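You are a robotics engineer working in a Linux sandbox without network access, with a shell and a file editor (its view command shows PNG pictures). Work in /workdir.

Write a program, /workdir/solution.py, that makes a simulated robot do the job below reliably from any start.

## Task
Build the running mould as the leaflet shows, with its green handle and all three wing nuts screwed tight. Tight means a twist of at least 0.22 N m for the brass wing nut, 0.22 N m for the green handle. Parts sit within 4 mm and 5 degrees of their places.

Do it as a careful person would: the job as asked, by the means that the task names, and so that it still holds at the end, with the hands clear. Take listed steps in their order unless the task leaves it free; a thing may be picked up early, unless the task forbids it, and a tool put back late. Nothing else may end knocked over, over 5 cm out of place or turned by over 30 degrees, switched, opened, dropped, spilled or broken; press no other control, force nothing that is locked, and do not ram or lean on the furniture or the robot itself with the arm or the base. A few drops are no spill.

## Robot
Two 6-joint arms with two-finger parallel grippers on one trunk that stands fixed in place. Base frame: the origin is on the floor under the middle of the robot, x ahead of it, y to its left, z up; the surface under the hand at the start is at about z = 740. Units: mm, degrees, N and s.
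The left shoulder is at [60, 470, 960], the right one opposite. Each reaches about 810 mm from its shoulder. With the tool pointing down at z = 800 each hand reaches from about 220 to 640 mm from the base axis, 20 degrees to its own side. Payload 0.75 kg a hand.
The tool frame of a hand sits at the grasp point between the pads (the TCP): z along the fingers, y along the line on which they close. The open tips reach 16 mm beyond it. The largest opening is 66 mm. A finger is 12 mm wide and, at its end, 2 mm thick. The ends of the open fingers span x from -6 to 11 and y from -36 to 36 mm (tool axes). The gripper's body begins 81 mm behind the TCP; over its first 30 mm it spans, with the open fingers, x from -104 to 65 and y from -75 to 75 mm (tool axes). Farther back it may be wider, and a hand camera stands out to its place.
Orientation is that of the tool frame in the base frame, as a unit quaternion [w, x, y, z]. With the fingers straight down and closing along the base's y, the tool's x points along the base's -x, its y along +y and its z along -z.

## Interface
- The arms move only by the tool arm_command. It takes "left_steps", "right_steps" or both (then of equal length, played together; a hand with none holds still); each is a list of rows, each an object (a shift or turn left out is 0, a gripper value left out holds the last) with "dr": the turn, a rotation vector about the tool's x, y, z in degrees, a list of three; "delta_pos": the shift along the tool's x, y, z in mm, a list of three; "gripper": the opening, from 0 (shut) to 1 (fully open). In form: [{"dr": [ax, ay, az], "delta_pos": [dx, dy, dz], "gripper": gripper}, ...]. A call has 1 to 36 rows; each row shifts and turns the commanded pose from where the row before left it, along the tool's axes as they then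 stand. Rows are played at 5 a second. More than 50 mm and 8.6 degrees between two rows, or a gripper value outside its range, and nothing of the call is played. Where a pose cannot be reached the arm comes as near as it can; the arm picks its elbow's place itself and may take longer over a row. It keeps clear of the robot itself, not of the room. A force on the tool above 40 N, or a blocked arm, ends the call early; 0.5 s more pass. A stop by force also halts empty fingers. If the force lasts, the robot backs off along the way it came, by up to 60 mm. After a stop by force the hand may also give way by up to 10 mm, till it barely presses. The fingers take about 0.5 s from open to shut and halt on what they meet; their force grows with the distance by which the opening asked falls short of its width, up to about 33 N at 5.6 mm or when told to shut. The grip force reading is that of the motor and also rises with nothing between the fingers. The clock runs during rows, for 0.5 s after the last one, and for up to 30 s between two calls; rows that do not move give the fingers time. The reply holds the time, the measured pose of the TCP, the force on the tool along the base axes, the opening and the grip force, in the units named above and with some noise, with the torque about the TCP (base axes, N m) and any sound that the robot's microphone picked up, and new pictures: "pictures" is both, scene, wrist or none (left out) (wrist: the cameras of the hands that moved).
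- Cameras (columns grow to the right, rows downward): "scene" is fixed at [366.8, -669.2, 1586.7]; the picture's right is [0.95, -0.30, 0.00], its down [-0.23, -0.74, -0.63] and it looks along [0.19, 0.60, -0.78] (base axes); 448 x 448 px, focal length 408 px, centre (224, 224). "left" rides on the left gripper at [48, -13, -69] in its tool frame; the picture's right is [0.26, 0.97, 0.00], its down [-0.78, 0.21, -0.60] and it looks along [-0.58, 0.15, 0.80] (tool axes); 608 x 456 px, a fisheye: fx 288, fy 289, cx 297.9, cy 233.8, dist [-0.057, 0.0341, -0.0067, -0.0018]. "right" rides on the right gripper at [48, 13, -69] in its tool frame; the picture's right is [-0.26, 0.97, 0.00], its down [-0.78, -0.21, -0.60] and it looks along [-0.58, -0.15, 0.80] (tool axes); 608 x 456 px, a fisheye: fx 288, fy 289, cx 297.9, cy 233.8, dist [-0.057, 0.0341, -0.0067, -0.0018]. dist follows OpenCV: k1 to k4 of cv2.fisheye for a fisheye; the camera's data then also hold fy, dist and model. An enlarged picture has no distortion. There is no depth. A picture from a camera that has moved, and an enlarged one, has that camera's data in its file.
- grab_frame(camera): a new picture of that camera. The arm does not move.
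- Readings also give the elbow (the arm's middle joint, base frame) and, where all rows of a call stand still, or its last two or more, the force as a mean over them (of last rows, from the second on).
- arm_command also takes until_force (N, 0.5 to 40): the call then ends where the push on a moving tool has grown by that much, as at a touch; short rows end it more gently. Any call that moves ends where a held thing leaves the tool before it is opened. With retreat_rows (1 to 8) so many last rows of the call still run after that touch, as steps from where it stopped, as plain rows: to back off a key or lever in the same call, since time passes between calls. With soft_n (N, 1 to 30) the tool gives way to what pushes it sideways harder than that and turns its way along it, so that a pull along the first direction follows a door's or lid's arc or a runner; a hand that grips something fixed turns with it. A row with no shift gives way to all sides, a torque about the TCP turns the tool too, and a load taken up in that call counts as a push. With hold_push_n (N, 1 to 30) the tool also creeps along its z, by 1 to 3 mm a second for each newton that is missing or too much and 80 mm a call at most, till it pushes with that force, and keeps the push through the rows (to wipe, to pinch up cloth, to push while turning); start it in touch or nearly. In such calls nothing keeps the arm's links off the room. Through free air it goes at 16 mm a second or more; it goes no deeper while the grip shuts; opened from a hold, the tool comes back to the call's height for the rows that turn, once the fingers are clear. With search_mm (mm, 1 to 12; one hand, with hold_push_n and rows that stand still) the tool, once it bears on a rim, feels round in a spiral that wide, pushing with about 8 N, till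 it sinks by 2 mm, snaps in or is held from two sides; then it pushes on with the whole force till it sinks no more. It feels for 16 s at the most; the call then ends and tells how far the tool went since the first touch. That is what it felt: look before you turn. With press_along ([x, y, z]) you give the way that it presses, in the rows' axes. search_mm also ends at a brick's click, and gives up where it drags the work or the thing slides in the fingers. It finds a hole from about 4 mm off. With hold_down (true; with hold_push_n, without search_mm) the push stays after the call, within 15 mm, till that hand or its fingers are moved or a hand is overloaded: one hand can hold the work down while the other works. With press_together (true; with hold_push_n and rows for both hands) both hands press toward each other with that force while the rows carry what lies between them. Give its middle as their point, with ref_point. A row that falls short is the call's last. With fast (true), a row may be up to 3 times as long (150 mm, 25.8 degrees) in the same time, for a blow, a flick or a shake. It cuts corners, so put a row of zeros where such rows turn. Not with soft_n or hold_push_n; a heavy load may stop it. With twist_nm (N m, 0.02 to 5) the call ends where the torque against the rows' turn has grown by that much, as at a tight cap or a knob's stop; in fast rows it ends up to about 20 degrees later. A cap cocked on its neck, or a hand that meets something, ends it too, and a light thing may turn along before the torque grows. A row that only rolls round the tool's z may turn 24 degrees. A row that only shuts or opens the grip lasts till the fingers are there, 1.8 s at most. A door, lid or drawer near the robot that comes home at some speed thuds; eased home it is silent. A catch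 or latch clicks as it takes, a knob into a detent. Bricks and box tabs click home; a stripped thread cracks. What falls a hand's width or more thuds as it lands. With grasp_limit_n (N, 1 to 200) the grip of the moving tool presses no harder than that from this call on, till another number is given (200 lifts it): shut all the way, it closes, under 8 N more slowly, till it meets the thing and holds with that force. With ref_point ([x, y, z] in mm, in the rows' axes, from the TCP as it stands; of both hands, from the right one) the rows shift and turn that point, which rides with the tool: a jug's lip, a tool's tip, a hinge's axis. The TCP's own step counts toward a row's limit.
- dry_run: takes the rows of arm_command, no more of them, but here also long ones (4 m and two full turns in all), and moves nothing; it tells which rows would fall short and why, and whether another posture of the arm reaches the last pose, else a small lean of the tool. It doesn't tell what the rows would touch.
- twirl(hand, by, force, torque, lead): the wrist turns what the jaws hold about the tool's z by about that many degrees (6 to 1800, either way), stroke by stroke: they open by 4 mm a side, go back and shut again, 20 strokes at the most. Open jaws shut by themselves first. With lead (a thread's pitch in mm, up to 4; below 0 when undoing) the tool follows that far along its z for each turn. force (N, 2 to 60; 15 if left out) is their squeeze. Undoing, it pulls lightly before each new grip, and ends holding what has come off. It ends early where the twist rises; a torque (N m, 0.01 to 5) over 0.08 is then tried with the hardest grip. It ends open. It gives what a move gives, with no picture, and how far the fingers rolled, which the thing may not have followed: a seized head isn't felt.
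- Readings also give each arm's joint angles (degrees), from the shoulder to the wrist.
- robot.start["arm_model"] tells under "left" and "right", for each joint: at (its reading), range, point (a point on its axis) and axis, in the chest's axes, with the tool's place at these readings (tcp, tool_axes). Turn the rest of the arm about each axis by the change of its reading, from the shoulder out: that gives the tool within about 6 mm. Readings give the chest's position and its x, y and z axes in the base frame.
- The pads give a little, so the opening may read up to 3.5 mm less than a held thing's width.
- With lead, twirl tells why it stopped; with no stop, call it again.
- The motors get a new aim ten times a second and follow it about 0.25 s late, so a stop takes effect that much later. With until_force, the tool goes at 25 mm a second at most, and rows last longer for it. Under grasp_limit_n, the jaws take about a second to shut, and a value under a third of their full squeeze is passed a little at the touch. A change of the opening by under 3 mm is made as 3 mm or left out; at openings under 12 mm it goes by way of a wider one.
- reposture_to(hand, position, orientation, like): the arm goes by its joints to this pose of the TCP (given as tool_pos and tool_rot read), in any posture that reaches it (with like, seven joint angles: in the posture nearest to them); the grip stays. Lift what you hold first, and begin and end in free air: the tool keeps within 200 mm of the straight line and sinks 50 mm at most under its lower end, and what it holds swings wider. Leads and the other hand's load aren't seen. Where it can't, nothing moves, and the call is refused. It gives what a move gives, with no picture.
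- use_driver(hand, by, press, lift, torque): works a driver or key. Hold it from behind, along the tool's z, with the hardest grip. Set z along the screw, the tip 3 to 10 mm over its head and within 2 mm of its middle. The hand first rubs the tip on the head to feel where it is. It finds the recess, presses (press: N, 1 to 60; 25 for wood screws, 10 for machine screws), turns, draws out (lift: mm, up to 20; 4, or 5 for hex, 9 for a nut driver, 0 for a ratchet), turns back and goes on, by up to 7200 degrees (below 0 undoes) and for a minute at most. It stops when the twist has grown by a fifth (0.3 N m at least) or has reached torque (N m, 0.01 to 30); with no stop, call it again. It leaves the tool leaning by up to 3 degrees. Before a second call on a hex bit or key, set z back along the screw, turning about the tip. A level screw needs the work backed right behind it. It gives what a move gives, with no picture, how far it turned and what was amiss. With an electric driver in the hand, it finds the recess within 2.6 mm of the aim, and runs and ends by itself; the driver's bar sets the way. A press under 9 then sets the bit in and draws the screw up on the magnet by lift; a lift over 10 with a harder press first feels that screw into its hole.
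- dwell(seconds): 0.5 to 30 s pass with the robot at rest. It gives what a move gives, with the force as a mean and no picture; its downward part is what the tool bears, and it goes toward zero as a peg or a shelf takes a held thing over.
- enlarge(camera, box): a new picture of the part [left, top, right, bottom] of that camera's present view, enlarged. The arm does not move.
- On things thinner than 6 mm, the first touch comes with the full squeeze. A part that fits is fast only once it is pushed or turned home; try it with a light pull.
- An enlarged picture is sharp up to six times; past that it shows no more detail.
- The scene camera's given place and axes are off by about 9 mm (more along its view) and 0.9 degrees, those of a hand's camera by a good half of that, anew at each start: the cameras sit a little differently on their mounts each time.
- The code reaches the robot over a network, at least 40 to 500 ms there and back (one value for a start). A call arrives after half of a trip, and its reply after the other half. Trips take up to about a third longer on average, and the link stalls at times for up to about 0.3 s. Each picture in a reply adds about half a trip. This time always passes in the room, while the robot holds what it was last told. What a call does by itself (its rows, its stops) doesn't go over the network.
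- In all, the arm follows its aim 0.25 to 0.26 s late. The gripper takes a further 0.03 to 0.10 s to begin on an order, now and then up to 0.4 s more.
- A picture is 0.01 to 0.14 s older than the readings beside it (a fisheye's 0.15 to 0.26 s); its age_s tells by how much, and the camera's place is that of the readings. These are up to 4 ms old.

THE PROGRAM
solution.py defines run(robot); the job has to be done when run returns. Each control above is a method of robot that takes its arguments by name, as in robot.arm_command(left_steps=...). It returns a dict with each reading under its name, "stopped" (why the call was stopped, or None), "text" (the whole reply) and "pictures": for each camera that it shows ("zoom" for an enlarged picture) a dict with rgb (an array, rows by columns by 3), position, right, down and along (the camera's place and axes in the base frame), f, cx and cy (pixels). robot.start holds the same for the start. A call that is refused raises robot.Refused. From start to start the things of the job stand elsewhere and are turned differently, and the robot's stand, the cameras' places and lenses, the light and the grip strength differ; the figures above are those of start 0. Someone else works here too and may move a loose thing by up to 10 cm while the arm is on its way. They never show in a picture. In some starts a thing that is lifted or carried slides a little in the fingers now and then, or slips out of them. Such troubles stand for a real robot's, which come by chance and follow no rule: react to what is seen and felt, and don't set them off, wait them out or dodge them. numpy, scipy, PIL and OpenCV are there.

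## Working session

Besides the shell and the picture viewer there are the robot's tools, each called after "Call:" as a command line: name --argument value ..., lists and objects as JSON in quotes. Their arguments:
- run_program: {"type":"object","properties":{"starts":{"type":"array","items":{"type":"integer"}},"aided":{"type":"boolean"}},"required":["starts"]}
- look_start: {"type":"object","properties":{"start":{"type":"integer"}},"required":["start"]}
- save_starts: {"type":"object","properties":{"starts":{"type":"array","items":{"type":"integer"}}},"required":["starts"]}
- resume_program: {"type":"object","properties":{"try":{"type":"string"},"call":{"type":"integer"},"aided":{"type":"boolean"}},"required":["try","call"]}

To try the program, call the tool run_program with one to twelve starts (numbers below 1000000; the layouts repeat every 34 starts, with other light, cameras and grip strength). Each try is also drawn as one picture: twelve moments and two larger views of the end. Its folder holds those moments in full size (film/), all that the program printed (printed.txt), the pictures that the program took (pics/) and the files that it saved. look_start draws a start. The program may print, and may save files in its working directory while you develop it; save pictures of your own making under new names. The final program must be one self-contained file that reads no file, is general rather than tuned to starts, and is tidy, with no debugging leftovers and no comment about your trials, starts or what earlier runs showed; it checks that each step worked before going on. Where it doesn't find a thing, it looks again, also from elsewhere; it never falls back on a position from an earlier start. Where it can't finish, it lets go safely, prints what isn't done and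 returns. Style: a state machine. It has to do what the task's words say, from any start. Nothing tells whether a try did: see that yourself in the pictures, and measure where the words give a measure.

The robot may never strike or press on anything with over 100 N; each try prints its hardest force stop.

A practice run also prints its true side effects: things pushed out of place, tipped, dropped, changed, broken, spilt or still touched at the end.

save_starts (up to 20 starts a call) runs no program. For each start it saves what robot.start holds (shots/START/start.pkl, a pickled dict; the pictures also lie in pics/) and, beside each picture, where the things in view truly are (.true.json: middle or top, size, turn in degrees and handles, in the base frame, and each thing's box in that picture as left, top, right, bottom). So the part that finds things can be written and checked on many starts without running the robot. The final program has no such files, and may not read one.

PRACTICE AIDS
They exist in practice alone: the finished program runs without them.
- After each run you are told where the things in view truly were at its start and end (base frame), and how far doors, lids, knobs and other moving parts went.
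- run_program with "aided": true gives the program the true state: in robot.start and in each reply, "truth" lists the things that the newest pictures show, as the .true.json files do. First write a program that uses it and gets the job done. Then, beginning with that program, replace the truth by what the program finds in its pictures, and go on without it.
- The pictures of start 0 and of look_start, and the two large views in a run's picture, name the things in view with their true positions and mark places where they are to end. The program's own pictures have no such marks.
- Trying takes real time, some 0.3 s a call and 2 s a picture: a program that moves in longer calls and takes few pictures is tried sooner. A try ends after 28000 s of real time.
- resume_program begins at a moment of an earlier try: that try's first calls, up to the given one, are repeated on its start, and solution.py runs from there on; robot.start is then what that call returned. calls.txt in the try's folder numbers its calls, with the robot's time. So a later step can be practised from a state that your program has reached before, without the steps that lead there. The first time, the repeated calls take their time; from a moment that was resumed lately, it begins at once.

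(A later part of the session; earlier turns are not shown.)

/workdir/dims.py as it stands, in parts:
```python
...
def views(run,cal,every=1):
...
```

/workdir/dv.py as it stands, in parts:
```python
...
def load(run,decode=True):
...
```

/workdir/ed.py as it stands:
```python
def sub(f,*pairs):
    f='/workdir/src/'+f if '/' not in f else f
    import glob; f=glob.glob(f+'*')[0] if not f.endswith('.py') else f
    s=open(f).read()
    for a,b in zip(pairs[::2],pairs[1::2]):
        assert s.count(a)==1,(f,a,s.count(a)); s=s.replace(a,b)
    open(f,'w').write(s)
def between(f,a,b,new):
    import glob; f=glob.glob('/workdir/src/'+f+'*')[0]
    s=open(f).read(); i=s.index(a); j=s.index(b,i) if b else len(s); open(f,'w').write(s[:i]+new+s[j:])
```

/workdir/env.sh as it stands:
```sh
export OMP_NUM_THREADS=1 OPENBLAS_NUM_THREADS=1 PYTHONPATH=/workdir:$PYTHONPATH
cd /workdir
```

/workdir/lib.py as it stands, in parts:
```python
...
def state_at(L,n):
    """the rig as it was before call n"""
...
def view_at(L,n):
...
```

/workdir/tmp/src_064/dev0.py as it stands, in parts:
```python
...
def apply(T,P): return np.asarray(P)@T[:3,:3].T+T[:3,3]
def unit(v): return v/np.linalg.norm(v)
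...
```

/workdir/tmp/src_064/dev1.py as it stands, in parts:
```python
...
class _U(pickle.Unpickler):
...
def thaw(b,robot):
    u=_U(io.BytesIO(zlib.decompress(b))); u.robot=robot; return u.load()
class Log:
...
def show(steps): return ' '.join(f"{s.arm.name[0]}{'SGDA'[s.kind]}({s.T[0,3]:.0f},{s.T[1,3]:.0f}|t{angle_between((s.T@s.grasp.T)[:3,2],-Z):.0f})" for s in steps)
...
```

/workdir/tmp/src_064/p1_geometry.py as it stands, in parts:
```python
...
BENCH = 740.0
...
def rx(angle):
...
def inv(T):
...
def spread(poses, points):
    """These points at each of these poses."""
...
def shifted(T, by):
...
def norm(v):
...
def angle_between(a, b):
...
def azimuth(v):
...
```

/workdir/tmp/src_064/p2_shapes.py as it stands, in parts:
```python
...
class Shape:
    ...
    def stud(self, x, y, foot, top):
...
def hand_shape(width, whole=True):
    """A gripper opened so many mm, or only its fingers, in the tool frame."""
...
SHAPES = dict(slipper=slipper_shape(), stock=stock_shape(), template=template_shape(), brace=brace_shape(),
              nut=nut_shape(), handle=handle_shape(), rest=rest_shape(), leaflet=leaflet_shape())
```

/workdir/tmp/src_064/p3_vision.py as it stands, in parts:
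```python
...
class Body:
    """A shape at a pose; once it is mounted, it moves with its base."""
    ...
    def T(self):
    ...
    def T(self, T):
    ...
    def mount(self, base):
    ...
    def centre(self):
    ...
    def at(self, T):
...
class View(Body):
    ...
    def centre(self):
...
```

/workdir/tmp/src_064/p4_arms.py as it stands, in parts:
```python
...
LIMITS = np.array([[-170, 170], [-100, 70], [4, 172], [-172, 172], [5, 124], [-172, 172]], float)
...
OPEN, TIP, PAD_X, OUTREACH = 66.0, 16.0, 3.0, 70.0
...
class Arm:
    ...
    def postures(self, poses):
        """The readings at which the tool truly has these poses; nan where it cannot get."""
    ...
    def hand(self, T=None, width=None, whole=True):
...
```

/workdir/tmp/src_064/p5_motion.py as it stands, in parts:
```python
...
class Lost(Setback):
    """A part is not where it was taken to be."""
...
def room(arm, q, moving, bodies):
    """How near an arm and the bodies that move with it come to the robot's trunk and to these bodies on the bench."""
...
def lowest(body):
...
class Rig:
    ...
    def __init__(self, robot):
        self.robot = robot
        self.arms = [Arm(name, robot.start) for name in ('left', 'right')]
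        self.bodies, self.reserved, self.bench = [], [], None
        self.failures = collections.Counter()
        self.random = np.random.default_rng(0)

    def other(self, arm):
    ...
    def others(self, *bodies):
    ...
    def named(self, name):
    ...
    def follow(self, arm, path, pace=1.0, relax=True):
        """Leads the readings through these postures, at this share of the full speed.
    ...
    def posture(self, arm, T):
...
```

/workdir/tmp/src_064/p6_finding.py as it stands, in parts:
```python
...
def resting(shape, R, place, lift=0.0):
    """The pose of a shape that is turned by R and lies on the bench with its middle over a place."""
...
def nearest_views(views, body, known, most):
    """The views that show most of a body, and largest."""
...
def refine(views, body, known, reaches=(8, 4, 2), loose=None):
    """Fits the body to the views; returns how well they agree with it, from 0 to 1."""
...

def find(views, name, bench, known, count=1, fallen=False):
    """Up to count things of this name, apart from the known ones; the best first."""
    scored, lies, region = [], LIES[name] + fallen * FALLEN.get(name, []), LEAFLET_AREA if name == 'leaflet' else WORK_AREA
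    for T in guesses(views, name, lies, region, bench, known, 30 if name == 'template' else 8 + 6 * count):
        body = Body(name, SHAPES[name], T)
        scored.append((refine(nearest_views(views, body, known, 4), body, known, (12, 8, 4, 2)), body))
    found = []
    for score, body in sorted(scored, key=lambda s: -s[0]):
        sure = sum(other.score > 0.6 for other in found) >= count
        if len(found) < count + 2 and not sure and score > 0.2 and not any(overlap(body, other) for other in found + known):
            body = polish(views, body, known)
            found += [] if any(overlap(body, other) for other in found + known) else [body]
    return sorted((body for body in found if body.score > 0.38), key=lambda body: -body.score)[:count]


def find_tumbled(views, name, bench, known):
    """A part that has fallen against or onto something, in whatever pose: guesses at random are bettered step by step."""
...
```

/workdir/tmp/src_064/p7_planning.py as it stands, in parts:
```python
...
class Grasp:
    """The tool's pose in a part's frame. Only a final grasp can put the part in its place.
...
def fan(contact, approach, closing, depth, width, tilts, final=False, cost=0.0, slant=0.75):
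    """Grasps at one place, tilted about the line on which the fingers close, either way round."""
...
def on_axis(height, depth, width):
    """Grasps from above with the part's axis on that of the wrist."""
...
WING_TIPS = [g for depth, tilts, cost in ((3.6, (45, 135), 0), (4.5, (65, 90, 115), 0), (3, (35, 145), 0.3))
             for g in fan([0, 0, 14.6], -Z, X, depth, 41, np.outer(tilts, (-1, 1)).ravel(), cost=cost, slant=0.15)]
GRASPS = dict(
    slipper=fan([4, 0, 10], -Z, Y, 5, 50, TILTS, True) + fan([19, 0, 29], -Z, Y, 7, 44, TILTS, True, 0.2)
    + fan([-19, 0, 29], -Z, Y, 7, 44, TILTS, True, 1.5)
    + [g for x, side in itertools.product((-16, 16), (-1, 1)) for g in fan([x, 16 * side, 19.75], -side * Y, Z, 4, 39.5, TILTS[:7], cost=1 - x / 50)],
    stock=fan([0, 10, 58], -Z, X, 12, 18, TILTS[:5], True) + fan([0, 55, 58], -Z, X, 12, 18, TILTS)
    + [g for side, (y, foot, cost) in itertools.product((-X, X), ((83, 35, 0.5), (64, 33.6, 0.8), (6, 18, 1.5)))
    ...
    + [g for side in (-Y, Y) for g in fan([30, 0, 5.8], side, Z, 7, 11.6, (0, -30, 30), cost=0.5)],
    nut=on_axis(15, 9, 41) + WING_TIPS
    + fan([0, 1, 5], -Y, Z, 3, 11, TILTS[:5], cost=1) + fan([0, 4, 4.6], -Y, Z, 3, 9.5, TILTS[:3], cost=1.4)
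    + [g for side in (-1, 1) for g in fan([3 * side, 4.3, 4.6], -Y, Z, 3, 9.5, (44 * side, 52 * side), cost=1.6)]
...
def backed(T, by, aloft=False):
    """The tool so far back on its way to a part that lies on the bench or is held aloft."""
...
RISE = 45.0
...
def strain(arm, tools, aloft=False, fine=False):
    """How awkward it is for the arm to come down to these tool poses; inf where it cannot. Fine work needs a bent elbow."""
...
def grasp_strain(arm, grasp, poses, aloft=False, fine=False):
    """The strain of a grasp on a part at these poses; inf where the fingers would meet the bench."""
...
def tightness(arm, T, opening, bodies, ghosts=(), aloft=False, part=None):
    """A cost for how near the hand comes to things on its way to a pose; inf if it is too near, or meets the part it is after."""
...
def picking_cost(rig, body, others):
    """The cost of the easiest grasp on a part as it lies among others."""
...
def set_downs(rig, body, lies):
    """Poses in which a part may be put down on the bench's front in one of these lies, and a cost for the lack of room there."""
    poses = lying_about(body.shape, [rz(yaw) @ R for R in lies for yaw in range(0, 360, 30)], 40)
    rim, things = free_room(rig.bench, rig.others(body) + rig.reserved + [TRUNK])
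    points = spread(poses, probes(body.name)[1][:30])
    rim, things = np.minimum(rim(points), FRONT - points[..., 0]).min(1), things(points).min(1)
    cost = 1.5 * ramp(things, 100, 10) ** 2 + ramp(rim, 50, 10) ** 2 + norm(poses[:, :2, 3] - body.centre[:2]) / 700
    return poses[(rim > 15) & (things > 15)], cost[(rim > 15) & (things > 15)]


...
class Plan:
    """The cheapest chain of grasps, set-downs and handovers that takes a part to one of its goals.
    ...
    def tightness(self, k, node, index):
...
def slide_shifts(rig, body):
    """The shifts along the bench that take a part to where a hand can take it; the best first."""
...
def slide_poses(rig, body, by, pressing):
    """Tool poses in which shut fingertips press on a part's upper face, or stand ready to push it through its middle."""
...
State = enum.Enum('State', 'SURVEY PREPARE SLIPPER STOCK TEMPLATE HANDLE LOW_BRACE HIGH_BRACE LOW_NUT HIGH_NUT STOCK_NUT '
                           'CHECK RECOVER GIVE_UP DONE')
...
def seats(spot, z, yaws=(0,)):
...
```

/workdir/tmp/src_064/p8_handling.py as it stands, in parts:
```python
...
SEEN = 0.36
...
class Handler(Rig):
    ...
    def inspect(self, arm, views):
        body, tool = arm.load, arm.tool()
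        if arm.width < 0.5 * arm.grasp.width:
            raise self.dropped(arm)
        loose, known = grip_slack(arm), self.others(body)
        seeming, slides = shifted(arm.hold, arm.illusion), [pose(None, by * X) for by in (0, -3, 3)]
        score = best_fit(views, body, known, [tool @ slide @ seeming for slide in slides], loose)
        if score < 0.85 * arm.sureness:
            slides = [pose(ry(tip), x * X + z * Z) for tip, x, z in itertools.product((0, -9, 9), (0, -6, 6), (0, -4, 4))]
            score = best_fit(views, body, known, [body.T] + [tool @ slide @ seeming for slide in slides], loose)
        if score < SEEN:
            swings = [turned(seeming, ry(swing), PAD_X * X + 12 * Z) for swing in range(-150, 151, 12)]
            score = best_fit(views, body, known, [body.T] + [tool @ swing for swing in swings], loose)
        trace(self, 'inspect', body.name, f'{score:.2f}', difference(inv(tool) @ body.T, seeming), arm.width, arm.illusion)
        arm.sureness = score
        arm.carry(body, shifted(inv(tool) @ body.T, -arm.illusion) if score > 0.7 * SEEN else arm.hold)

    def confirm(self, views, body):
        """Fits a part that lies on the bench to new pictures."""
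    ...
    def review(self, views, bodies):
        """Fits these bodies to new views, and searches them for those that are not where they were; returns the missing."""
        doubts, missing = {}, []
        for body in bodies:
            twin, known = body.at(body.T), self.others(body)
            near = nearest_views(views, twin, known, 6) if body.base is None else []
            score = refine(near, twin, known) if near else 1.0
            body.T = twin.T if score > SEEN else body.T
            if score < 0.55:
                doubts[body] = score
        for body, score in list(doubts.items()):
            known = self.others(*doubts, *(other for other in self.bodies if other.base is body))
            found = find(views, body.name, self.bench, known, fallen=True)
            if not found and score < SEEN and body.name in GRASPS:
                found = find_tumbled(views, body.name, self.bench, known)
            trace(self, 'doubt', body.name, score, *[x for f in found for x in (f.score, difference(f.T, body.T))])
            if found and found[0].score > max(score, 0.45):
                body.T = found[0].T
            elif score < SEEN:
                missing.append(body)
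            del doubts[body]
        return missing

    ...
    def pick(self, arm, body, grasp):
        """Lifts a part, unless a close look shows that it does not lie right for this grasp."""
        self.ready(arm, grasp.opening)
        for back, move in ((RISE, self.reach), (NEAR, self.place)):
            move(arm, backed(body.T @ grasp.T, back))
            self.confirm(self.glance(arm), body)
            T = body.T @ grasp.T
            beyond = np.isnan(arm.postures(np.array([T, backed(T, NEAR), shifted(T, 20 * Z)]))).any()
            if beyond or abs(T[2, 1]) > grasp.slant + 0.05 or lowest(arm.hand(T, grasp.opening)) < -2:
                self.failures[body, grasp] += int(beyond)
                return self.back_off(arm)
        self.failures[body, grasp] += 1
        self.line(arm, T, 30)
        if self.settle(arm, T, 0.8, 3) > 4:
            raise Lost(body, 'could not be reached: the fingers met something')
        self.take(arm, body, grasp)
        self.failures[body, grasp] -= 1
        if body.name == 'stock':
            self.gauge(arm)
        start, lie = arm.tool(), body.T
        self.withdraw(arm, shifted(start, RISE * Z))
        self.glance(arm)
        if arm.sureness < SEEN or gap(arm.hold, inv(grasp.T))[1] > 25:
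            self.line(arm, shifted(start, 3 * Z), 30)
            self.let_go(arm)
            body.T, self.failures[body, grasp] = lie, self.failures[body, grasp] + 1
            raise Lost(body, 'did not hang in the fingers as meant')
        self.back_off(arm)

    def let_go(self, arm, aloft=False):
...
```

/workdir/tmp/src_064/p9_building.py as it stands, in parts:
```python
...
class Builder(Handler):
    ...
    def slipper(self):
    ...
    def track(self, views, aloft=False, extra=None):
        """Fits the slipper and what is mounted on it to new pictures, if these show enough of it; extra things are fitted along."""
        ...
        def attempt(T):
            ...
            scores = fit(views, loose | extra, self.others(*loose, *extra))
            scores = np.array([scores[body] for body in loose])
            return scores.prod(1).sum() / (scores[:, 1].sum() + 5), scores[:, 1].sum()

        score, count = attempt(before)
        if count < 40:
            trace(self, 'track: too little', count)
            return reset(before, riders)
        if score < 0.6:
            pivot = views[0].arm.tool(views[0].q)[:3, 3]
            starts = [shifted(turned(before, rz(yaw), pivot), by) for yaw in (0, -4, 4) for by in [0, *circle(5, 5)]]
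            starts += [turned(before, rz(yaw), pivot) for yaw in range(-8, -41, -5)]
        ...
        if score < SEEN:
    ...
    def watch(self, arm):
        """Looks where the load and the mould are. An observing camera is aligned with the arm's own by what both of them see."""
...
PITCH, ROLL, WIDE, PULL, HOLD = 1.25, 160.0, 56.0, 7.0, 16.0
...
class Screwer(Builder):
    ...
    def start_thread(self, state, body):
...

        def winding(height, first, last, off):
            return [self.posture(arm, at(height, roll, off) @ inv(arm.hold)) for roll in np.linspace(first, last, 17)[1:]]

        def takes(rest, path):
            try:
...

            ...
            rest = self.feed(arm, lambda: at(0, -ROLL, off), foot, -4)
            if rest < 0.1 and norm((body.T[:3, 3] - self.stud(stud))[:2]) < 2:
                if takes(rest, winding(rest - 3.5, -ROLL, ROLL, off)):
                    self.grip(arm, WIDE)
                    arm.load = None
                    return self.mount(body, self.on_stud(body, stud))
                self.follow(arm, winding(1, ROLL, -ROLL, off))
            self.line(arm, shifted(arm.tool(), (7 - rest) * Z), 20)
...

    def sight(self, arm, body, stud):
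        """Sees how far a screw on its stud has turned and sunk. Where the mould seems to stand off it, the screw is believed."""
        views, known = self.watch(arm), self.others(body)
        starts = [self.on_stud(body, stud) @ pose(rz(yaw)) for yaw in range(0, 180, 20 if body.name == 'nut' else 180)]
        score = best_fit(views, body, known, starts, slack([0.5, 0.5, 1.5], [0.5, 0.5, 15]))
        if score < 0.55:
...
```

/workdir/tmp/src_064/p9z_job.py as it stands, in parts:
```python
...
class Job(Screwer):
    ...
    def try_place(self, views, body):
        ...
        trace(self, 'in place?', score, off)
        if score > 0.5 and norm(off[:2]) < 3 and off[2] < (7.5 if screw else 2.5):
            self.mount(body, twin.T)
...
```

```bash
. /workdir/env.sh; cd /workdir; python - <<'E'
from ed import *
sub('p9_',"""        if score < 0.6:
            pivot = views[0]""","""        for _ in range(2):
            if score < 0.68:
                score, count = attempt(slipper.T)
        if score < 0.6:
            pivot = views[0]""",
"""        views, known = self.watch(arm), self.others(body)
        starts = [self.on_stud""","""        views, known, seat = self.watch(arm), self.others(body), body.seat
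        deep = body.T[2, 3] < self.stud(stud)[2] - 4.5
        starts = [self.on_stud""",
"""        if score < SEEN:
            body.mount(None)
            raise Lost(body, 'is not on its stud')
""","""        if score < SEEN:
            self.failures[stud] += 1
            if deep and self.failures[stud] % 3:
                body.seat = seat
                raise Lost(self.slipper, f'does not show its {body.name} where it was')
            body.mount(None)
            raise Lost(body, 'is not on its stud')
""",
"""        def winding(height, first, last, off):
            return [self.posture(arm, at(height, roll, off) @ inv(arm.hold)) for roll in np.linspace(first, last, 17)[1:]]
""","""        def winding(height, first, last, off):
            path = arm.postures(np.array([at(height, roll, off) for roll in np.linspace(first, last, 17)[1:]]) @ inv(arm.hold))
            return list(path[np.isfinite(path).all(1).cumprod() > 0])
""")
E
sed -n 100,232p src/p5*.py
```

```text
        body.T = shifted(body.T, -lowest(body) * Z)
        return Lost(body, 'has slipped out of the fingers')

    def play(self, arm, aims, **options):
        """Sends the arm's aim through these joint angles, one row each. A stop makes both arms lose their aims."""
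        aims = [aim for a, b in zip([arm.aim] + aims, aims) for aim in arm.bridge(a, b)]
        for first in range(0, len(aims), 36):
            why = 'refused'
            try:
                reply = self.call('arm_command', **{arm.name + '_steps': [arm.row(aim) for aim in aims[first:first + 36]]}, **options)
                why = reply['stopped'] or 'out of reach' * ('out of reach' in reply['text'])
            finally:
                for each in self.arms if why else []:
                    each.push, each.adrift = 0.0, True
                    each.told(each.aim_for(each.q))
            if 'left the tool' in why:
                if arm.load:
                    raise self.dropped(arm)
                return
            if why:
                raise Stopped(f'the {arm.name} arm was stopped: {why}')

    def follow(self, arm, path, pace=1.0, relax=True):
        """Leads the readings through these postures, at this share of the full speed.

        Relaxed, the arm ends with no strain on its joints' friction, so that it stays where it is.
        """
        aims, start = [], arm.q
        for goal in path:
            count = int(np.ceil(arm.effort(start, goal) / pace))
            way = np.clip((goal - start) / 0.06, -1, 1)
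            shares = np.linspace(0, 1, max(count, 1) + 1)[1:]
            if goal is path[-1] and count > 1:
                shares = np.r_[shares[:-1], 1 - 0.45 / count, 1 - 0.12 / count, 1]
            aims += [arm.aim_for(q, way) for q in start + shares[:, None] * (goal - start)]
            start = goal
        self.play(arm, aims + aims[-1:] + [aims[-1], arm.aim_for(start)] * relax)

    def resume(self, arm):
        """Tells the arm its aim anew, as after a stop; it has to stand in free air."""
        arm.told(arm.aim_for(arm.q))
        self.call('reposture_to', hand=arm.name, position=arm.sent[:3, 3].tolist(), like=np.insert(arm.aim, 2, 0).tolist(),
                  orientation=Rotation.from_matrix(arm.sent[:3, :3]).as_quat()[[3, 0, 1, 2]].tolist())
        arm.adrift = False

    def posture(self, arm, T):
        q = arm.postures(T)
        if np.isnan(q).any():
            raise Setback(f'the {arm.name} arm cannot reach {T[:3, 3].round()}')
        return q

    def line(self, arm, T, speed=60.0):
        """Moves the tool straight to a pose at so many mm a second."""
        start = arm.tool()
        count = int(max(np.array(gap(start, T)) / [15, 6])) + 1
        path = [self.posture(arm, blend(start, T, share)) for share in np.linspace(0, 1, count + 1)[1:]]
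        if np.abs(np.diff([arm.q] + path, axis=0)).max() > 60:
            raise Setback(f'the {arm.name} wrist would have to flip')
        self.follow(arm, path, speed / 225)

    def settle(self, arm, T, within=0.8, tries=5, tips=circle(15, 3, 10)):
        """Corrects the aim till these points of the tool stand where they are at T; tells the miss."""
        goal = self.posture(arm, T)
        for attempt in range(tries + 1):
            miss = norm((apply(arm.tool(), tips) - apply(T, tips)) * [1, 1, 0.6]).max()
            if miss < within or attempt == tries:
                return miss
            self.follow(arm, [arm.spared(goal)], 0.2)

    def view(self, arm):
        picture = self.call('grab_frame', camera=arm.name)['pictures'][arm.name]
        view = View(picture, arm.camera(), [arm.hand(whole=False), self.other(arm).hand()])
        view.arm, view.q, view.width = arm, arm.q, arm.width
        return view

    def clearance(self, arm, q):
        """How near the arm and its load come to the bench, the things on it and the other arm."""
        T, other = arm.tool(q), self.other(arm)
        moving = [arm.hand(T)] + ([arm.load.at(T @ arm.hold)] if arm.load else [])
        return min(room(arm, q, moving, self.others(arm.load)), *map(lowest, moving), arm_gap(arm, q, moving, other, other.q))

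    def passable(self, arm, path, ends, margin):
        """Whether a path keeps the margin, or near its ends no less than they have."""
        counts = [int(3 * arm.effort(a, b)) + 2 for a, b in zip(path, path[1:])]
        steps = np.vstack([np.linspace(a, b, n)[1:] for a, b, n in zip(path, path[1:], counts)])
        if min((ry(q[1]) @ (UPPER_ARM + ry(q[2]) @ Z * FOREARM))[0] for q in steps) < OUTREACH - 20:
            return False
        for index in self.random.permutation(len(steps) - 1):
            needed = min(margin, ends[0] + 2 * index - 1, ends[1] + 2 * (len(steps) - index - 2) - 1)
            if self.clearance(arm, steps[index]) < needed:
                return False
        return True

    def route(self, arm, goal):
        """Postures that lead to the goal over and round everything, and the pace for them: the narrower, the slower."""
        ends = self.clearance(arm, arm.q), self.clearance(arm, goal)
        for margin, pace in ((30, 1.0), (15, 1.0), (8, 0.4), (4, 0.2)):
            for attempt in range(40):
                rise = (0, 50, 100, 170)[attempt % 4]
                via = [arm.raised(arm.q, rise), arm.raised(goal, rise)] if rise else []
                if attempt >= 4:
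                    middle = (arm.q + goal) / 2 + self.random.normal(size=6) * [10, 0, 0, 20, 20, 30]
                    middle[1:3] += self.random.uniform(0, 0.8, 2) * (PARK - middle)[1:3]
                    via.insert(len(via) // 2, np.clip(middle, LIMITS[:, 0] + 10, LIMITS[:, 1] - 10))
                if self.passable(arm, [arm.q] + via + [goal], ends, margin):
                    return via + [goal], min(pace, 0.7) if arm.load else pace
        raise Setback(f'no free way for the {arm.name} arm')

    def go(self, arm, goal):
        if (arm.adrift or np.abs(arm.aim - arm.aim_for(arm.q)).max() > 1.3) and self.clearance(arm, arm.q) > 10:
            self.resume(arm)
        if np.abs(goal - arm.q).max() > 1.5:
            self.follow(arm, *self.route(arm, goal))

    def grip(self, arm, opening, **options):
        arm.opening = float(np.clip(opening, 0, OPEN))
        self.play(arm, [arm.aim] * 3, **options)

    def survey(self, vary=0.0):
        """Pictures of the whole bench from high above it, in postures varied by so many degrees."""
        views = []
        for arm in self.arms:
            self.go(arm, PARK)
        for arm in [arm for arm in self.arms if not arm.load]:
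            for q in SURVEY:
                self.follow(arm, [q + vary * self.random.uniform(-1, 1, 6) * [0.5, 0, 0, 1, 1, 2]])
                self.play(arm, [arm.aim] * 2)
                views.append(self.view(arm))
            self.follow(arm, [PARK])
        return views
```

```bash
. /workdir/env.sh; cd /workdir; sed -n 538,566p runs/064_start77/trace.txt | cut -c1-200; tail -22 runs/064_start74/trace.txt | cut -c1-200
```

```text
[1381] nut lS(500,240|t1) lG(514,102|t0)
[1385] confirm nut 0.70 [-0.06  1.17 -0.11  1.74 -1.68 -0.04]
[1388] confirm nut 0.64 [ 0.26  0.06 -0.19  0.11 -0.03 -0.19]
[1394] inspect nut 0.58 [-0.39  0.39 -0.22 -0.2  -0.08 -0.29] 39.50 [0. 0. 0.]
[1394] nut lG(514,102|t0)
[1397] inspect nut 0.81 [-0.03  0.04  0.1  -0.21  0.34 -0.1 ] 39.50 [0. 0. 0.]
[1397] track 0.75 687 [ 0.02  0.28 -0.18  0.05] stock yaw -0.31
[1403] inspect nut 0.80 [ 0.15 -0.09 -0.26  0.22 -0.02  0.18] 39.50 [0. 0. 0.]
[1403] track 0.75 597 [-0.01 -0.28 -0.09  0.13] stock yaw -0.31
[1406] inspect nut 0.79 [ 0.04 -0.05 -0.03  0.2   0.04  0.06] 39.50 [0. 0. 0.]
[1406] feed [-0.3  1.4  2.4] tip 0.2
[1409] inspect nut 0.79 [-1.05  0.01  0.31  0.02 -2.62 -0.21] 39.50 [0. 0. 0.]
[1409] feed [ 0.  -0.1 -0.4] tip 2.6
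[1412] inspect nut 0.77 [-0.23 -0.07  0.03  0.16 -0.84  0.07] 39.50 [0. 0. 0.]
[1412] feed [-0.   0.2 -1.3] tip 3.4
[1415] inspect nut 0.77 [-0.24  0.    0.01  0.07 -0.81  0.12] 39.50 [0. 0. 0.]
[1415] feed [-0.   0.2 -1.3] tip 4.3
[1415] Setback screw_on:2766>start_thread:2435>winding:2412>posture:949 : the left arm cannot reach [514. 102. 860.]
[1415] == RECOVER cpu 252 wall 2914
[1419] inspect nut 0.59 [ 0.3  -0.17  0.17  0.8   0.61 -0.07] 39.50 [0. 0. 0.]
[1427] confirm nut 0.66 [ 0.24  0.8  -0.15  1.1  -0.38 -0.16]
[1498] == STOCK_NUT cpu 255 wall 3005
[1498] nut lS(540,241|t1) lG(514,103|t0)
[1502] confirm nut 0.64 [-0.1   0.26 -0.18  0.56  0.21 -0.28]
[1505] confirm nut 0.63 [-0.24  0.1  -0.23 -0.09  0.12  0.1 ]
[1513] inspect nut 0.58 [ 0.4   0.34 -0.41 -0.16  0.02 -0.23] 39.50 [0. 0. 0.]
[1513] nut lG(514,103|t0)
[1516] inspect nut 0.80 [-0.1   0.09  0.34 -0.37  0.68 -0.08] 39.50 [0. 0. 0.]
[1516] track 0.76 690 [ 0.02 -0.07 -0.15  0.02] stock yaw -0.31
[1107] == RECOVER cpu 212 wall 2787
[1185] track 0.73 1333 [0.28 0.22 0.24 0.04] stock yaw 0.50
[1185] in place? 0.13 [0.09 0.65 2.85]
[1185] doubt nut 0.00 0.69 [ 48.37  82.6    4.16 -32.8   -3.43 -31.17]
[1185] == STOCK_NUT cpu 219 wall 2900
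[1185] nut 
[1185] Stuck screw_on:2766>start_thread:2430>present:2391>bring:2130>slide:2097 : there is no free way to move the nut
[1185] == RECOVER cpu 226 wall 2907
[1265] track 0.75 1422 [ 0.1  -0.03  0.29  0.03] stock yaw 0.50
[1265] in place? 0.08 [-0.38  0.38  2.13]
[1265] draw away None
[1265] == STOCK_NUT cpu 230 wall 3011
[1265] nut 
[1265] Stuck screw_on:2766>start_thread:2430>present:2391>bring:2130>slide:2097 : there is no free way to move the nut
[1265] == RECOVER cpu 237 wall 3018
[1345] track 0.75 1935 [0.09 0.12 0.25 0.05] stock yaw 0.50
[1345] in place? 0.10 [0.83 0.23 2.89]
[1345] draw away None
[1345] == STOCK_NUT cpu 241 wall 3145
[1345] nut 
[1345] Stuck screw_on:2766>start_thread:2430>present:2391>bring:2130>slide:2097 : there is no free way to move the nut
[1345] == GIVE_UP cpu 248 wall 3153
```

```bash
. /workdir/env.sh; cd /workdir; python - <<'E'
from ed import *
sub('p9_',"""            path = arm.postures(np.array([at(height, roll, off) for roll in np.linspace(first, last, 17)[1:]]) @ inv(arm.hold))
            return list(path[np.isfinite(path).all(1).cumprod() > 0])
""","""            return np.array([at(height, roll, off) for roll in np.linspace(first, last, 17)[1:]]) @ inv(arm.hold)
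""",
"""            if rest < 0.1 and norm((body.T[:3, 3] - self.stud(stud))[:2]) < 2:
                if takes(rest, winding(rest - 3.5, -ROLL, ROLL, off)):
""","""            path = list(arm.postures(winding(rest - 3.5, -ROLL, ROLL, off)))
            if rest < 0.1 and norm((body.T[:3, 3] - self.stud(stud))[:2]) < 2 and np.isfinite(path).all():
                if takes(rest, path):
""",
"self.follow(arm, winding(1, ROLL, -ROLL, off))","self.follow(arm, [self.posture(arm, T) for T in winding(1, ROLL, -ROLL, off)])")
sub('p9z',"if score > 0.5 and norm(off[:2]) < 3","if score > 0.4 and norm(off[:2]) < 3")
sub('p6',"def find(views, name, bench, known, count=1, fallen=False):","def find(views, name, bench, known, count=1, fallen=False, least=0.38):",
"if body.score > 0.38), key","if body.score > least), key")
sub('p8',"""        for body, score in list(doubts.items()):
            known = self.others(*doubts, *(other for other in self.bodies if other.base is body))
            found = find(views, body.name, self.bench, known, fallen=True)
            if not found and score < SEEN and body.name in GRASPS:
                found = find_tumbled(views, body.name, self.bench, known)
""","""        for body, score in list(doubts.items()):
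            riders = [other for other in self.bodies if other.base is body]
            known = self.others(*doubts, *riders)
            found = find(views, body.name, self.bench, known, fallen=True, least=0.25 if riders else 0.38)
            if not found and score < SEEN and body.name in GRASPS:
                found = find_tumbled(views, body.name, self.bench, known)
            if found and riders:
                before, body.T = body.T, found[0].T
                found[0].score = refine(nearest_views(views, body, self.others(body), 6), body, self.others(body))
                found[0].T, body.T = body.T, before
""",
"""        self.let_go(arm)
        body.T = T
""","""        self.let_go(arm)
        body.T = T
        self.spots[body].append(body.centre[:2])
""")
sub('p5',"        self.failures = collections.Counter()\n","        self.failures, self.spots = collections.Counter(), collections.defaultdict(list)\n")
sub('p7',"""    return poses[(rim > 15) & (things > 15)]""","""    cost += sum(1.5 * (norm(spread(poses, body.shape.centre[None])[:, 0, :2] - spot) < 25) for spot in rig.spots[body])
    return poses[(rim > 15) & (things > 15)]""",
'''and a cost for the lack of room there."""''','''and their costs.

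    Lack of room speaks against a place, and so does having put the part there before.
    """''')
sub('dev1.py',"u=_U(io.BytesIO(zlib.decompress(b))); u.robot=robot; return u.load()","u=_U(io.BytesIO(zlib.decompress(b))); u.robot=robot; o=u.load(); o.__dict__.setdefault('spots',collections.defaultdict(list)); return o")
E
cat > t_z.py <<'E'
from lib import *
L=dv.load('064_start72')
ns=[d['_n'] for d in L if d['_name']=='grab_frame' and 1711<d['_n']<=1788]
V=[view_at(L,n)[0] for n in ns]; rig=state_at(L,1788); rig.robot=Log.__new__(Log)
trace=lambda r,*a: print(*a)
import lib; lib.trace=trace
t=time.time(); print(rig.review(V,[rig.slipper]),time.time()-t)
rig.track(nearest_views(V, rig.slipper, rig.others(rig.slipper), 4))
E
timeout 200 python t_z.py; grep -n "spots\|failures" tsim.py | head
```

```text
doubt slipper 0.1660897604088036 0.6832005304504263 [-9.56 18.75  0.04  0.06 -0.07 -0.16]
[] 4.337720155715942
track 0.7229642325544309 1984 [ 0.08  0.02  0.24 -0.06] stock yaw 0.27
22:        c=picking_cost(s,body,s.others(body)); body.T=shifted(body.T,w[2]); s.failures[body]+=1; s.log+=f' {"PRESS" if w[3] else "PUSH"}-{body.name[:2]}({c:.1f}>{picking_cost(s,body,s.others(body)):.1f},{norm(w[2]):.0f})'
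```

```bash
. /workdir/env.sh; cd /workdir; cat > t_z.py <<'E'
from lib import *
import lib
R=rx(119); UP=R[2]; sh=SHAPES['nut']
T0=resting(sh,R,np.array([500.,0]),0)
print('tip height',apply(T0,[20.6,0,15.1])-[0,0,BENCH], apply(T0,[[19.1,0,9],[12.1,0,2],[18.1,0,19.2]])[:,2]-BENCH)
print(TIP,PAD_X,hand_shape(58).corners[hand_shape(58).corners[:,2]==TIP])
for t in (0,25,-25,45,-45,55,-55):
    a=rx(t)@-UP; across=unit(UP-(UP@a)*a) if t else 0*UP
    for up,d in ((0,2.4),(3,1.4),(3,2),(4,2),(4,2.5),(4.5,3)):
        g=Grasp(np.array([0,0,15.1])+up*across,a,X,d,41,False,1.2,0.15); g2=Grasp(np.array([0,0,15.1])+up*across,a,-X,d,41,False,1.2,0.15)
        print(t,up,d,[round(lowest(Body('',hand_shape(58),T0@k.T)),1) for k in (g,g2)],end=' | ')
    print()
L=dv.load('064_start74',False); rig=state_at(L,1266); rig.robot=Log.__new__(Log)
for b in rig.bodies: print(b.name,b.base is not None,(b.T[:3,3]-[0,0,BENCH]).round(),round(azimuth(b.T[:3,0])),b.T[:3,2])
E
timeout 200 python t_z.py
```

```text
tip height [520.6   -4.81   3.47] [6.43 9.83 1.49]
16.0 3.0 [[ -2.3 -29.   16. ]
 [ -2.3 -31.   16. ]
 [  8.3 -29.   16. ]
 [  8.3 -31.   16. ]
 [ -2.3  29.   16. ]
 [ -2.3  31.   16. ]
 [  8.3  29.   16. ]
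 [  8.3  31.   16. ]]
0 0 2.4 [1.1, 1.1] | 0 3 1.4 [2.1, 2.1] | 0 3 2 [1.5, 1.5] | 0 4 2 [1.5, 1.5] | 0 4 2.5 [1.0, 1.0] | 0 4.5 3 [0.5, 0.5] | 
25 0 2.4 [-0.9, -0.9] | 25 3 1.4 [1.2, 1.2] | 25 3 2 [0.7, 0.7] | 25 4 2 [1.1, 1.1] | 25 4 2.5 [0.7, 0.7] | 25 4.5 3 [0.4, 0.4] | 
-25 0 2.4 [-0.9, -0.9] | -25 3 1.4 [1.2, 1.2] | -25 3 2 [0.7, 0.7] | -25 4 2 [1.1, 1.1] | -25 4 2.5 [0.7, 0.7] | -25 4.5 3 [0.4, 0.4] | 
45 0 2.4 [-3.9, -2.0] | 45 3 1.4 [-1.1, 0.9] | 45 3 2 [-1.5, 0.4] | 45 4 2 [-0.8, 1.1] | 45 4 2.5 [-1.1, 0.8] | 45 4.5 3 [-1.1, 0.8] | 
-45 0 2.4 [-2.0, -3.9] | -45 3 1.4 [0.9, -1.1] | -45 3 2 [0.4, -1.5] | -45 4 2 [1.1, -0.8] | -45 4 2.5 [0.8, -1.1] | -45 4.5 3 [0.8, -1.1] | 
55 0 2.4 [-32.0, -4.1] | 55 3 1.4 [-28.9, -1.1] | 55 3 2 [-29.3, -1.4] | 55 4 2 [-28.5, -0.6] | 55 4 2.5 [-28.7, -0.9] | 55 4.5 3 [-28.6, -0.8] | 
-55 0 2.4 [-4.1, -32.0] | -55 3 1.4 [-1.1, -28.9] | -55 3 2 [-1.4, -29.3] | -55 4 2 [-0.6, -28.5] | -55 4 2.5 [-0.9, -28.7] | -55 4.5 3 [-0.8, -28.6] | 
leaflet False [854. -57.   0.] -92 [0.01 0.   1.  ]
stock True [345. -41.   0.] -101 [-0.  0.  1.]
slipper False [337. -40.   0.] -102 [-0.  0.  1.]
brace True [417.   0.  72.] 130 [-0. -0.  1.]
brace True [ 394. -107.   84.] -153 [-0.  0.  1.]
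template True [345. -41.   0.] -101 [-0.  0.  1.]
rest False [487. 355.  -0.] 91 [ 0. -0.  1.]
handle True [345. -41.  72.] 89 [-0.  0.  1.]
nut True [ 314. -147.   96.] -108 [-0. -0.  1.]
nut True [360.  68.  84.] -29 [0. 0. 1.]
nut False [602. -69.  12.] 169 [ 0.16  0.84 -0.52]
```

```bash
. /workdir/env.sh; cd /workdir; python - <<'E'
from ed import *
sub('p7',"""GRASPS = dict(
    slipper=""","""TIPPED_WING_TIPS = [g for tilt, rise in ((0, 0), (25, 4), (-25, 4), (45, 4), (-45, 4))
                    for g in fan([0, 0, 14.7] + np.sign(tilt) * rise * rx(tilt - 29) @ Z, rx(tilt - 29) @ -Y, X, 2.1, 41, [0], cost=2, slant=0.15)]
GRASPS = dict(
    slipper=""","nut=on_axis(15, 9, 41) + WING_TIPS\n","nut=on_axis(15, 9, 41) + WING_TIPS + TIPPED_WING_TIPS\n")
E
cat > t_z.py <<'E'
from lib import *
import lib
R=rx(119); UP=R[2]; sh=SHAPES['nut']
T0=resting(sh,R,np.array([500.,0]),0)
for g in TIPPED_WING_TIPS:
    T=T0@g.T; print(round(angle_between(T[:3,2],-Z)), round(lowest(Body('',hand_shape(58),T)),1), apply(inv(g.T),[20.6,0,15.1]))
print(UP, rx(-29)@-Y, rx(29)@-Y)
E
timeout 200 python t_z.py
```

```text
0 1.6 [ 2.65 20.6  14.09]
0 1.6 [  3.35 -20.6   14.09]
25 -2.2 [ 6.6  20.6  13.93]
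25 -2.2 [ -0.6  -20.6   13.93]
25 -2.2 [-1.24 20.6  14.22]
25 -2.2 [  7.24 -20.6   14.22]
45 -6.3 [ 6.62 20.6  13.79]
45 -4.4 [ -0.62 -20.6   13.79]
45 -4.4 [-1.11 20.6  14.28]
45 -6.3 [  7.11 -20.6   14.28]
[ 0.    0.87 -0.48] [ 0.   -0.87  0.48] [ 0.   -0.87 -0.48]
```

```bash
. /workdir/env.sh; cd /workdir; python - <<'E'
from ed import *
sub('p7',"""[g for tilt, rise in ((0, 0), (25, 4), (-25, 4), (45, 4), (-45, 4))
                    for g in fan([0, 0, 14.7] + np.sign(tilt) * rise * rx(tilt - 29) @ Z, rx(tilt - 29) @ -Y, X, 2.1, 41, [0], cost=2, slant=0.15)]""",
"""[g for tilt, R in ((tilt, rx(tilt - 29)) for tilt in (0, -25, 25, -45, 45))
                    for g in fan(14.9 * Z - 4 * np.sign(tilt) * R @ Z, R @ -Y, X, 2.2, 41, [0], cost=2, slant=0.15)]""")
E
cat >> t_z.py <<'E'
L=dv.load('064_start74',False); rig=state_at(L,1266); rig.robot=Log.__new__(Log); rig.__class__=Job
b=[b for b in rig.named('nut') if not b.base][0]
print(picking_cost(rig,b,rig.others(b)))
t=time.time(); p=Plan(rig,b,rig.seats(State.STOCK_NUT)); print(p.total,show(p.steps),time.time()-t)
for arm in rig.arms:
  for g in GRASPS['nut']:
    c=grasp_strain(arm,g,b.T[None])[0]
    if np.isfinite(c): print(arm.name,g in TIPPED_WING_TIPS,round(c,1),tightness(arm,b.T@g.T,g.opening,rig.others(b),part=b))
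print(slide_shifts(rig,b)[:4])
E
timeout 200 python t_z.py
```

```text
0 1.4 [ 2.83 20.6  13.9 ]
0 1.4 [  3.17 -20.6   13.9 ]
25 1.0 [ 6.88 20.6  13.96]
25 1.0 [ -0.88 -20.6   13.96]
25 1.0 [-1.2  20.6  13.81]
25 1.0 [  7.2  -20.6   13.81]
45 1.1 [ 6.94 20.6  13.99]
45 -0.8 [ -0.94 -20.6   13.99]
45 -0.8 [-1.19 20.6  13.74]
45 1.1 [  7.19 -20.6   13.74]
[ 0.    0.87 -0.48] [ 0.   -0.87  0.48] [ 0.   -0.87 -0.48]
inf
inf  3.350785255432129
[array([-45.92, 110.87,   0.  ]), array([-84.85,  84.85,   0.  ]), array([-19.13, -46.19,   0.  ]), array([-56.57,  56.57,   0.  ])]
```

```bash
. /workdir/env.sh; cd /workdir; cat > t_z.py <<'E'
from lib import *
L=dv.load('064_start74',False); rig=state_at(L,1266); rig.robot=Log.__new__(Log); rig.__class__=Job
b=[b for b in rig.named('nut') if not b.base][0]
print(b.T, lowest(b))
for arm in rig.arms:
  for g in TIPPED_WING_TIPS:
    T=b.T@g.T; print(arm.name,T[:3,2],round(lowest(Body('',hand_shape(58),T)),1),arm.postures(T),arm.postures(backed(T,RISE)))
by=slide_shifts(rig,b)[0]
for by in slide_shifts(rig,b)[:12]:
    tools=np.array(list(slide_poses(rig,b,by,False))).reshape(-1,4,4)
    c=np.array([sum(strain(arm, shifted(tools, share * by), fine=True) for share in (0, 0.5, 1)) for arm in rig.arms]) if len(tools) else np.zeros(0)
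    print(by,len(tools),np.isfinite(c).sum())
E
timeout 200 python t_z.py; python - <<'E'
import dv
L=dv.load('064_start74',False)
for d in L[::-1]:
    t=[t for t in d.get('truth') or [] if 'nut' in t['name'] and t['centre'][0]>550]
    if t: print(d['_n'],t); break
E
```

```text
[[ -0.98   0.11   0.16 601.5 ]
 [  0.19   0.51   0.84 -68.84]
 [  0.01   0.85  -0.52 751.52]
 [  0.     0.     0.     1.  ]] -0.1585578293575054
left [-0.02 -0.04 -1.  ] 0.9 [nan nan nan nan nan nan] [nan nan nan nan nan nan]
left [-0.02 -0.04 -1.  ] 0.9 [nan nan nan nan nan nan] [nan nan nan nan nan nan]
left [ 0.06  0.38 -0.92] 0.8 [nan nan nan nan nan nan] [nan nan nan nan nan nan]
left [ 0.06  0.38 -0.92] 0.8 [nan nan nan nan nan nan] [nan nan nan nan nan nan]
left [-0.1  -0.45 -0.89] 0.8 [nan nan nan nan nan nan] [nan nan nan nan nan nan]
left [-0.1  -0.45 -0.89] 0.8 [nan nan nan nan nan nan] [nan nan nan nan nan nan]
left [ 0.12  0.67 -0.73] 0.9 [nan nan nan nan nan nan] [nan nan nan nan nan nan]
left [ 0.12  0.67 -0.73] 0.9 [nan nan nan nan nan nan] [nan nan nan nan nan nan]
left [-0.15 -0.72 -0.68] -7.4 [nan nan nan nan nan nan] [nan nan nan nan nan nan]
left [-0.15 -0.72 -0.68] 0.9 [nan nan nan nan nan nan] [nan nan nan nan nan nan]
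right [-0.02 -0.04 -1.  ] 0.9 [nan nan nan nan nan nan] [nan nan nan nan nan nan]
right [-0.02 -0.04 -1.  ] 0.9 [nan nan nan nan nan nan] [nan nan nan nan nan nan]
right [ 0.06  0.38 -0.92] 0.8 [nan nan nan nan nan nan] [nan nan nan nan nan nan]
right [ 0.06  0.38 -0.92] 0.8 [nan nan nan nan nan nan] [nan nan nan nan nan nan]
right [-0.1  -0.45 -0.89] 0.8 [nan nan nan nan nan nan] [nan nan nan nan nan nan]
right [-0.1  -0.45 -0.89] 0.8 [nan nan nan nan nan nan] [nan nan nan nan nan nan]
right [ 0.12  0.67 -0.73] 0.9 [nan nan nan nan nan nan] [ 27.41  66.07  38.89  41.4   55.33 -70.51]
right [ 0.12  0.67 -0.73] 0.9 [nan nan nan nan nan nan] [ 27.08  65.44  40.96  42.21  54.46 107.99]
right [-0.15 -0.72 -0.68] -7.4 [nan nan nan nan nan nan] [nan nan nan nan nan nan]
right [-0.15 -0.72 -0.68] 0.9 [nan nan nan nan nan nan] [nan nan nan nan nan nan]
[-45.92 110.87   0.  ] 125 7
[-84.85  84.85   0.  ] 183 17
[-19.13 -46.19   0.  ] 145 3
[-56.57  56.57   0.  ] 182 18
[-113.14  113.14    0.  ] 175 19
[-30.61 -73.91   0.  ] 171 7
[ -0. -50.   0.] 165 5
[-61.23 147.82   0.  ] 149 1
[ -0. -80.   0.] 120 6
[  0. 160.   0.] 154 0
[ -45.92 -110.87    0.  ] 138 3
[  -0. -120.    0.] 143 6
1347 [{'name': 'brass wing nut', 'centre': [600.0, -66.0, 746.0], 'size': [41.0, 15.0, 19.0], 'yaw': 169.0, 'tilt': 121, 'foot_top_z': [735.0, 758.0]}]
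```

```bash
. /workdir/env.sh; cd /workdir; cat > t_z.py <<'E'
from lib import *
L=dv.load('064_start74',False); rig=state_at(L,1266); rig.robot=Log.__new__(Log); rig.__class__=Job
b=[b for b in rig.named('nut') if not b.base][0]
others=rig.others(b); print(LIMITS.T)
for by in slide_shifts(rig,b)[:6]:
    tools=np.array(list(slide_poses(rig,b,by,False))).reshape(-1,4,4)
    c=np.array([sum(strain(arm, shifted(tools, share * by), fine=True) for share in (0, 0.5, 1)) for arm in rig.arms])
    print(by)
    for k,i in np.argwhere(np.isfinite(c))[:7]:
        arm,T=rig.arms[k],tools[i]
        t=[tightness(arm, shifted(T, share * by), 0, others, part=None if share else b) for share in (0, 0.3, 0.6, 1)]
        s=[min((round(float(room(arm,arm.postures(shifted(T,share*by)),[arm.hand(shifted(T,share*by),0)],[o]))),o.name) for o in others) for share in (0,0.5,1)]
        print('  ',arm.name,round(c[k,i],1),round(angle_between(T[:3,2],-Z)),np.round(t,1),s)
E
timeout 200 python t_z.py; grep -n "def postures" -A42 src/p4*.py
```

```text
[[-170. -100.    4. -172.    5. -172.]
 [ 170.   70.  172.  172.  124.  172.]]
[-45.92 110.87   0.  ]
   right 1.7 41 [inf inf inf inf] [(-1, 'stock'), (-15, 'brace'), (-15, 'template')]
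   right 2.0 38 [inf inf inf inf] [(-20, 'brace'), (-25, 'brace'), (-26, 'brace')]
   right 2.0 39 [inf inf inf inf] [(-9, 'stock'), (-15, 'stock'), (-9, 'brace')]
   right 1.7 47 [inf inf inf inf] [(-15, 'stock'), (-18, 'brace'), (-12, 'brace')]
   right 1.6 41 [inf inf inf inf] [(2, 'stock'), (-15, 'stock'), (-10, 'stock')]
   right 4.6 39 [ 0.  0. inf inf] [(15, 'stock'), (-3, 'stock'), (-15, 'stock')]
   right 2.4 40 [inf inf inf inf] [(-8, 'stock'), (-15, 'stock'), (-9, 'stock')]
[-84.85  84.85   0.  ]
   right 1.3 46 [ 0. inf inf inf] [(14, 'stock'), (-15, 'brace'), (-20, 'brace')]
   right 4.0 37 [0.  0.2 inf inf] [(30, 'stock'), (-2, 'template'), (-15, 'brace')]
   right 1.2 47 [0.  1.1 inf inf] [(20, 'stock'), (-11, 'stock'), (-18, 'brace')]
   right 5.2 33 [0.  0.5 inf inf] [(15, 'stock'), (-13, 'brace'), (-14, 'stock')]
   right 8.0 24 [inf inf inf inf] [(-3, 'brace'), (-8, 'stock'), (-15, 'stock')]
   right 0.7 41 [ 0. inf inf inf] [(22, 'stock'), (-10, 'brace'), (-15, 'brace')]
   right 2.4 38 [inf inf inf inf] [(-3, 'stock'), (-15, 'stock'), (-15, 'brace')]
[-19.13 -46.19   0.  ]
   right 1.1 43 [inf inf inf inf] [(-11, 'brace'), (-13, 'stock'), (-14, 'template')]
   right 4.8 29 [inf inf inf 0.6] [(1, 'stock'), (-7, 'stock'), (5, 'stock')]
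   right 2.7 38 [inf inf inf inf] [(-9, 'stock'), (-13, 'stock'), (-12, 'template')]
[-56.57  56.57   0.  ]
   right 0.6 43 [inf inf inf inf] [(-27, 'brace'), (-26, 'stock'), (-26, 'brace')]
   right 0.6 39 [inf inf inf inf] [(-10, 'stock'), (-15, 'stock'), (-18, 'brace')]
   right 3.4 33 [0.8 inf inf inf] [(6, 'stock'), (-15, 'stock'), (-15, 'brace')]
   right 6.1 35 [inf inf inf inf] [(-3, 'stock'), (-9, 'template'), (-15, 'brace')]
   right 1.9 34 [inf inf inf inf] [(0, 'brace'), (-18, 'brace'), (-16, 'brace')]
   right 1.0 35 [ 0. inf inf inf] [(9, 'stock'), (-7, 'stock'), (-15, 'brace')]
   right 0.8 34 [0.5 inf inf inf] [(5, 'stock'), (-14, 'brace'), (-15, 'brace')]
[-113.14  113.14    0.  ]
   right 1.0 42 [0.7 inf inf inf] [(5, 'stock'), (-13, 'stock'), (-15, 'brace')]
   right 1.1 42 [inf inf inf inf] [(-11, 'stock'), (-26, 'stock'), (-13, 'brace')]
   right 1.1 33 [1.1 inf inf inf] [(6, 'stock'), (-15, 'stock'), (-15, 'brace')]
   right 1.1 37 [ 0. inf inf inf] [(13, 'stock'), (-15, 'brace'), (-25, 'stock')]
   right 1.0 35 [ 0. inf inf inf] [(13, 'stock'), (-15, 'stock'), (-27, 'stock')]
   right 0.7 41 [inf inf inf inf] [(-7, 'stock'), (-15, 'brace'), (-15, 'brace')]
   right 2.8 33 [ 0. inf inf inf] [(19, 'stock'), (-13, 'brace'), (-15, 'brace')]
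[-30.61 -73.91   0.  ]
   right 1.3 42 [inf inf inf inf] [(-14, 'stock'), (-9, 'stock'), (-12, 'brace')]
   right 3.8 47 [inf inf inf inf] [(-15, 'stock'), (-23, 'brace'), (-14, 'stock')]
   right 1.3 34 [inf inf inf  0.] [(-10, 'stock'), (-8, 'stock'), (9, 'template')]
   right 1.6 38 [inf inf inf inf] [(-3, 'template'), (-15, 'stock'), (-14, 'brace')]
   right 3.6 30 [inf inf inf 1.5] [(-15, 'stock'), (-8, 'brace'), (4, 'brace')]
   right 1.6 37 [inf inf inf 1.3] [(-11, 'stock'), (-14, 'stock'), (3, 'template')]
   right 2.2 33 [inf inf inf  1.] [(-25, 'brace'), (-5, 'brace'), (4, 'brace')]
99:    def postures(self, poses):
100-        """The readings at which the tool truly has these poses; nan where it cannot get."""
101-        poses = inv(self.base()) @ poses
102-        wrist = poses[..., :3, 3] - HAND * poses[..., :3, 2] - self.shoulder
103-        waist, out, upper = np.arctan2(wrist[..., 1], wrist[..., 0]), norm(wrist[..., :2]), norm(UPPER_ARM)
104-        cosine = (norm(wrist) ** 2 - upper ** 2 - FOREARM ** 2) / (2 * upper * FOREARM)
105-        bend = np.arccos(np.where((np.abs(cosine) <= 1) & (out > OUTREACH), cosine, np.nan))
106-        lean = np.arctan2(out, wrist[..., 2]) - np.arctan2(FOREARM * np.sin(bend), upper + FOREARM * np.cos(bend))
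107-        cw, sw, cp, sp = np.cos(waist), np.sin(waist), np.cos(lean + bend), np.sin(lean + bend)
108-        forearm = np.stack([cw * cp, sw * cp, -sp, -sw, cw, 0 * cw, cw * sp, sw * sp, cp], -1).reshape(cw.shape + (3, 3))
109-        M, kink = forearm @ poses[..., :3, :3], np.arctan2(UPPER_ARM[0], UPPER_ARM[2])
110-        q = np.stack([self.side * waist, lean - kink, bend + kink, self.side * np.arctan2(M[..., 1, 2], M[..., 0, 2]),
111-                      np.arccos(np.clip(M[..., 2, 2], -1, 1)), self.side * np.arctan2(M[..., 2, 1], -M[..., 2, 0])], -1)
112-        q = (np.degrees(q) - self.errors[:6] + 180) % 360 - 180
113-        return np.where(((q > LIMITS[:, 0]) & (q < LIMITS[:, 1])).all(-1)[..., None], q, np.nan)
114-
115-    def spared(self, goal):
116-        """A posture with the tool at the goal's place that spares the shoulder a small move, in which it would jerk."""
117-        stuck = self.q[1] - goal[1]
118-        if abs(stuck) > 0.5:
119-            return goal
120-        axes, points, T = self.chain(goal)
121-        J = np.vstack([np.radians(np.cross(axes, T[:3, 3] - points)).T, 1.2 * axes.T])
122-        return goal + np.insert(np.linalg.lstsq(np.delete(J, 1, 1), -stuck * J[:, 1], rcond=None)[0], 1, stuck)
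123-
124-    def effort(self, a, b):
125-        """How many rows at full speed lie between two postures."""
126-        poses = [self.chain(q)[2] for q in np.linspace(a, b, 4)]
127-        return 3 * max(max(np.array(gap(A, B)) / [43, 7.4]) for A, B in zip(poses, poses[1:]))
128-
129-    def bridge(self, a, b):
130-        """The aims that lead from aim a to aim b in steps that a row can take."""
131-        if (a[:5] == b[:5]).all():
132-            short = abs(a[5] - b[5]) < 23
133-        else:
134-            short = (np.array(gap(self.chain(a)[2], self.chain(b)[2])) < [49, 8.4]).all() and np.abs(a - b).max() < 25
135-        return [b] if short else self.bridge(a, (a + b) / 2) + self.bridge((a + b) / 2, b)
136-
137-    def raised(self, q, rise):
138-        """A posture like q with the hand about so much higher."""
139-        points, T = self.chain(q)[1:]
140-        lean = np.degrees(np.clip(BENCH + 300 - T[2, 3], 0, rise) / max(norm((points[3] - self.shoulder)[:2]), 250))
141-        return np.clip(q + [0, -lean, 0, 0, lean * np.cos(np.radians(q[3])), 0], LIMITS[:, 0], LIMITS[:, 1])
```

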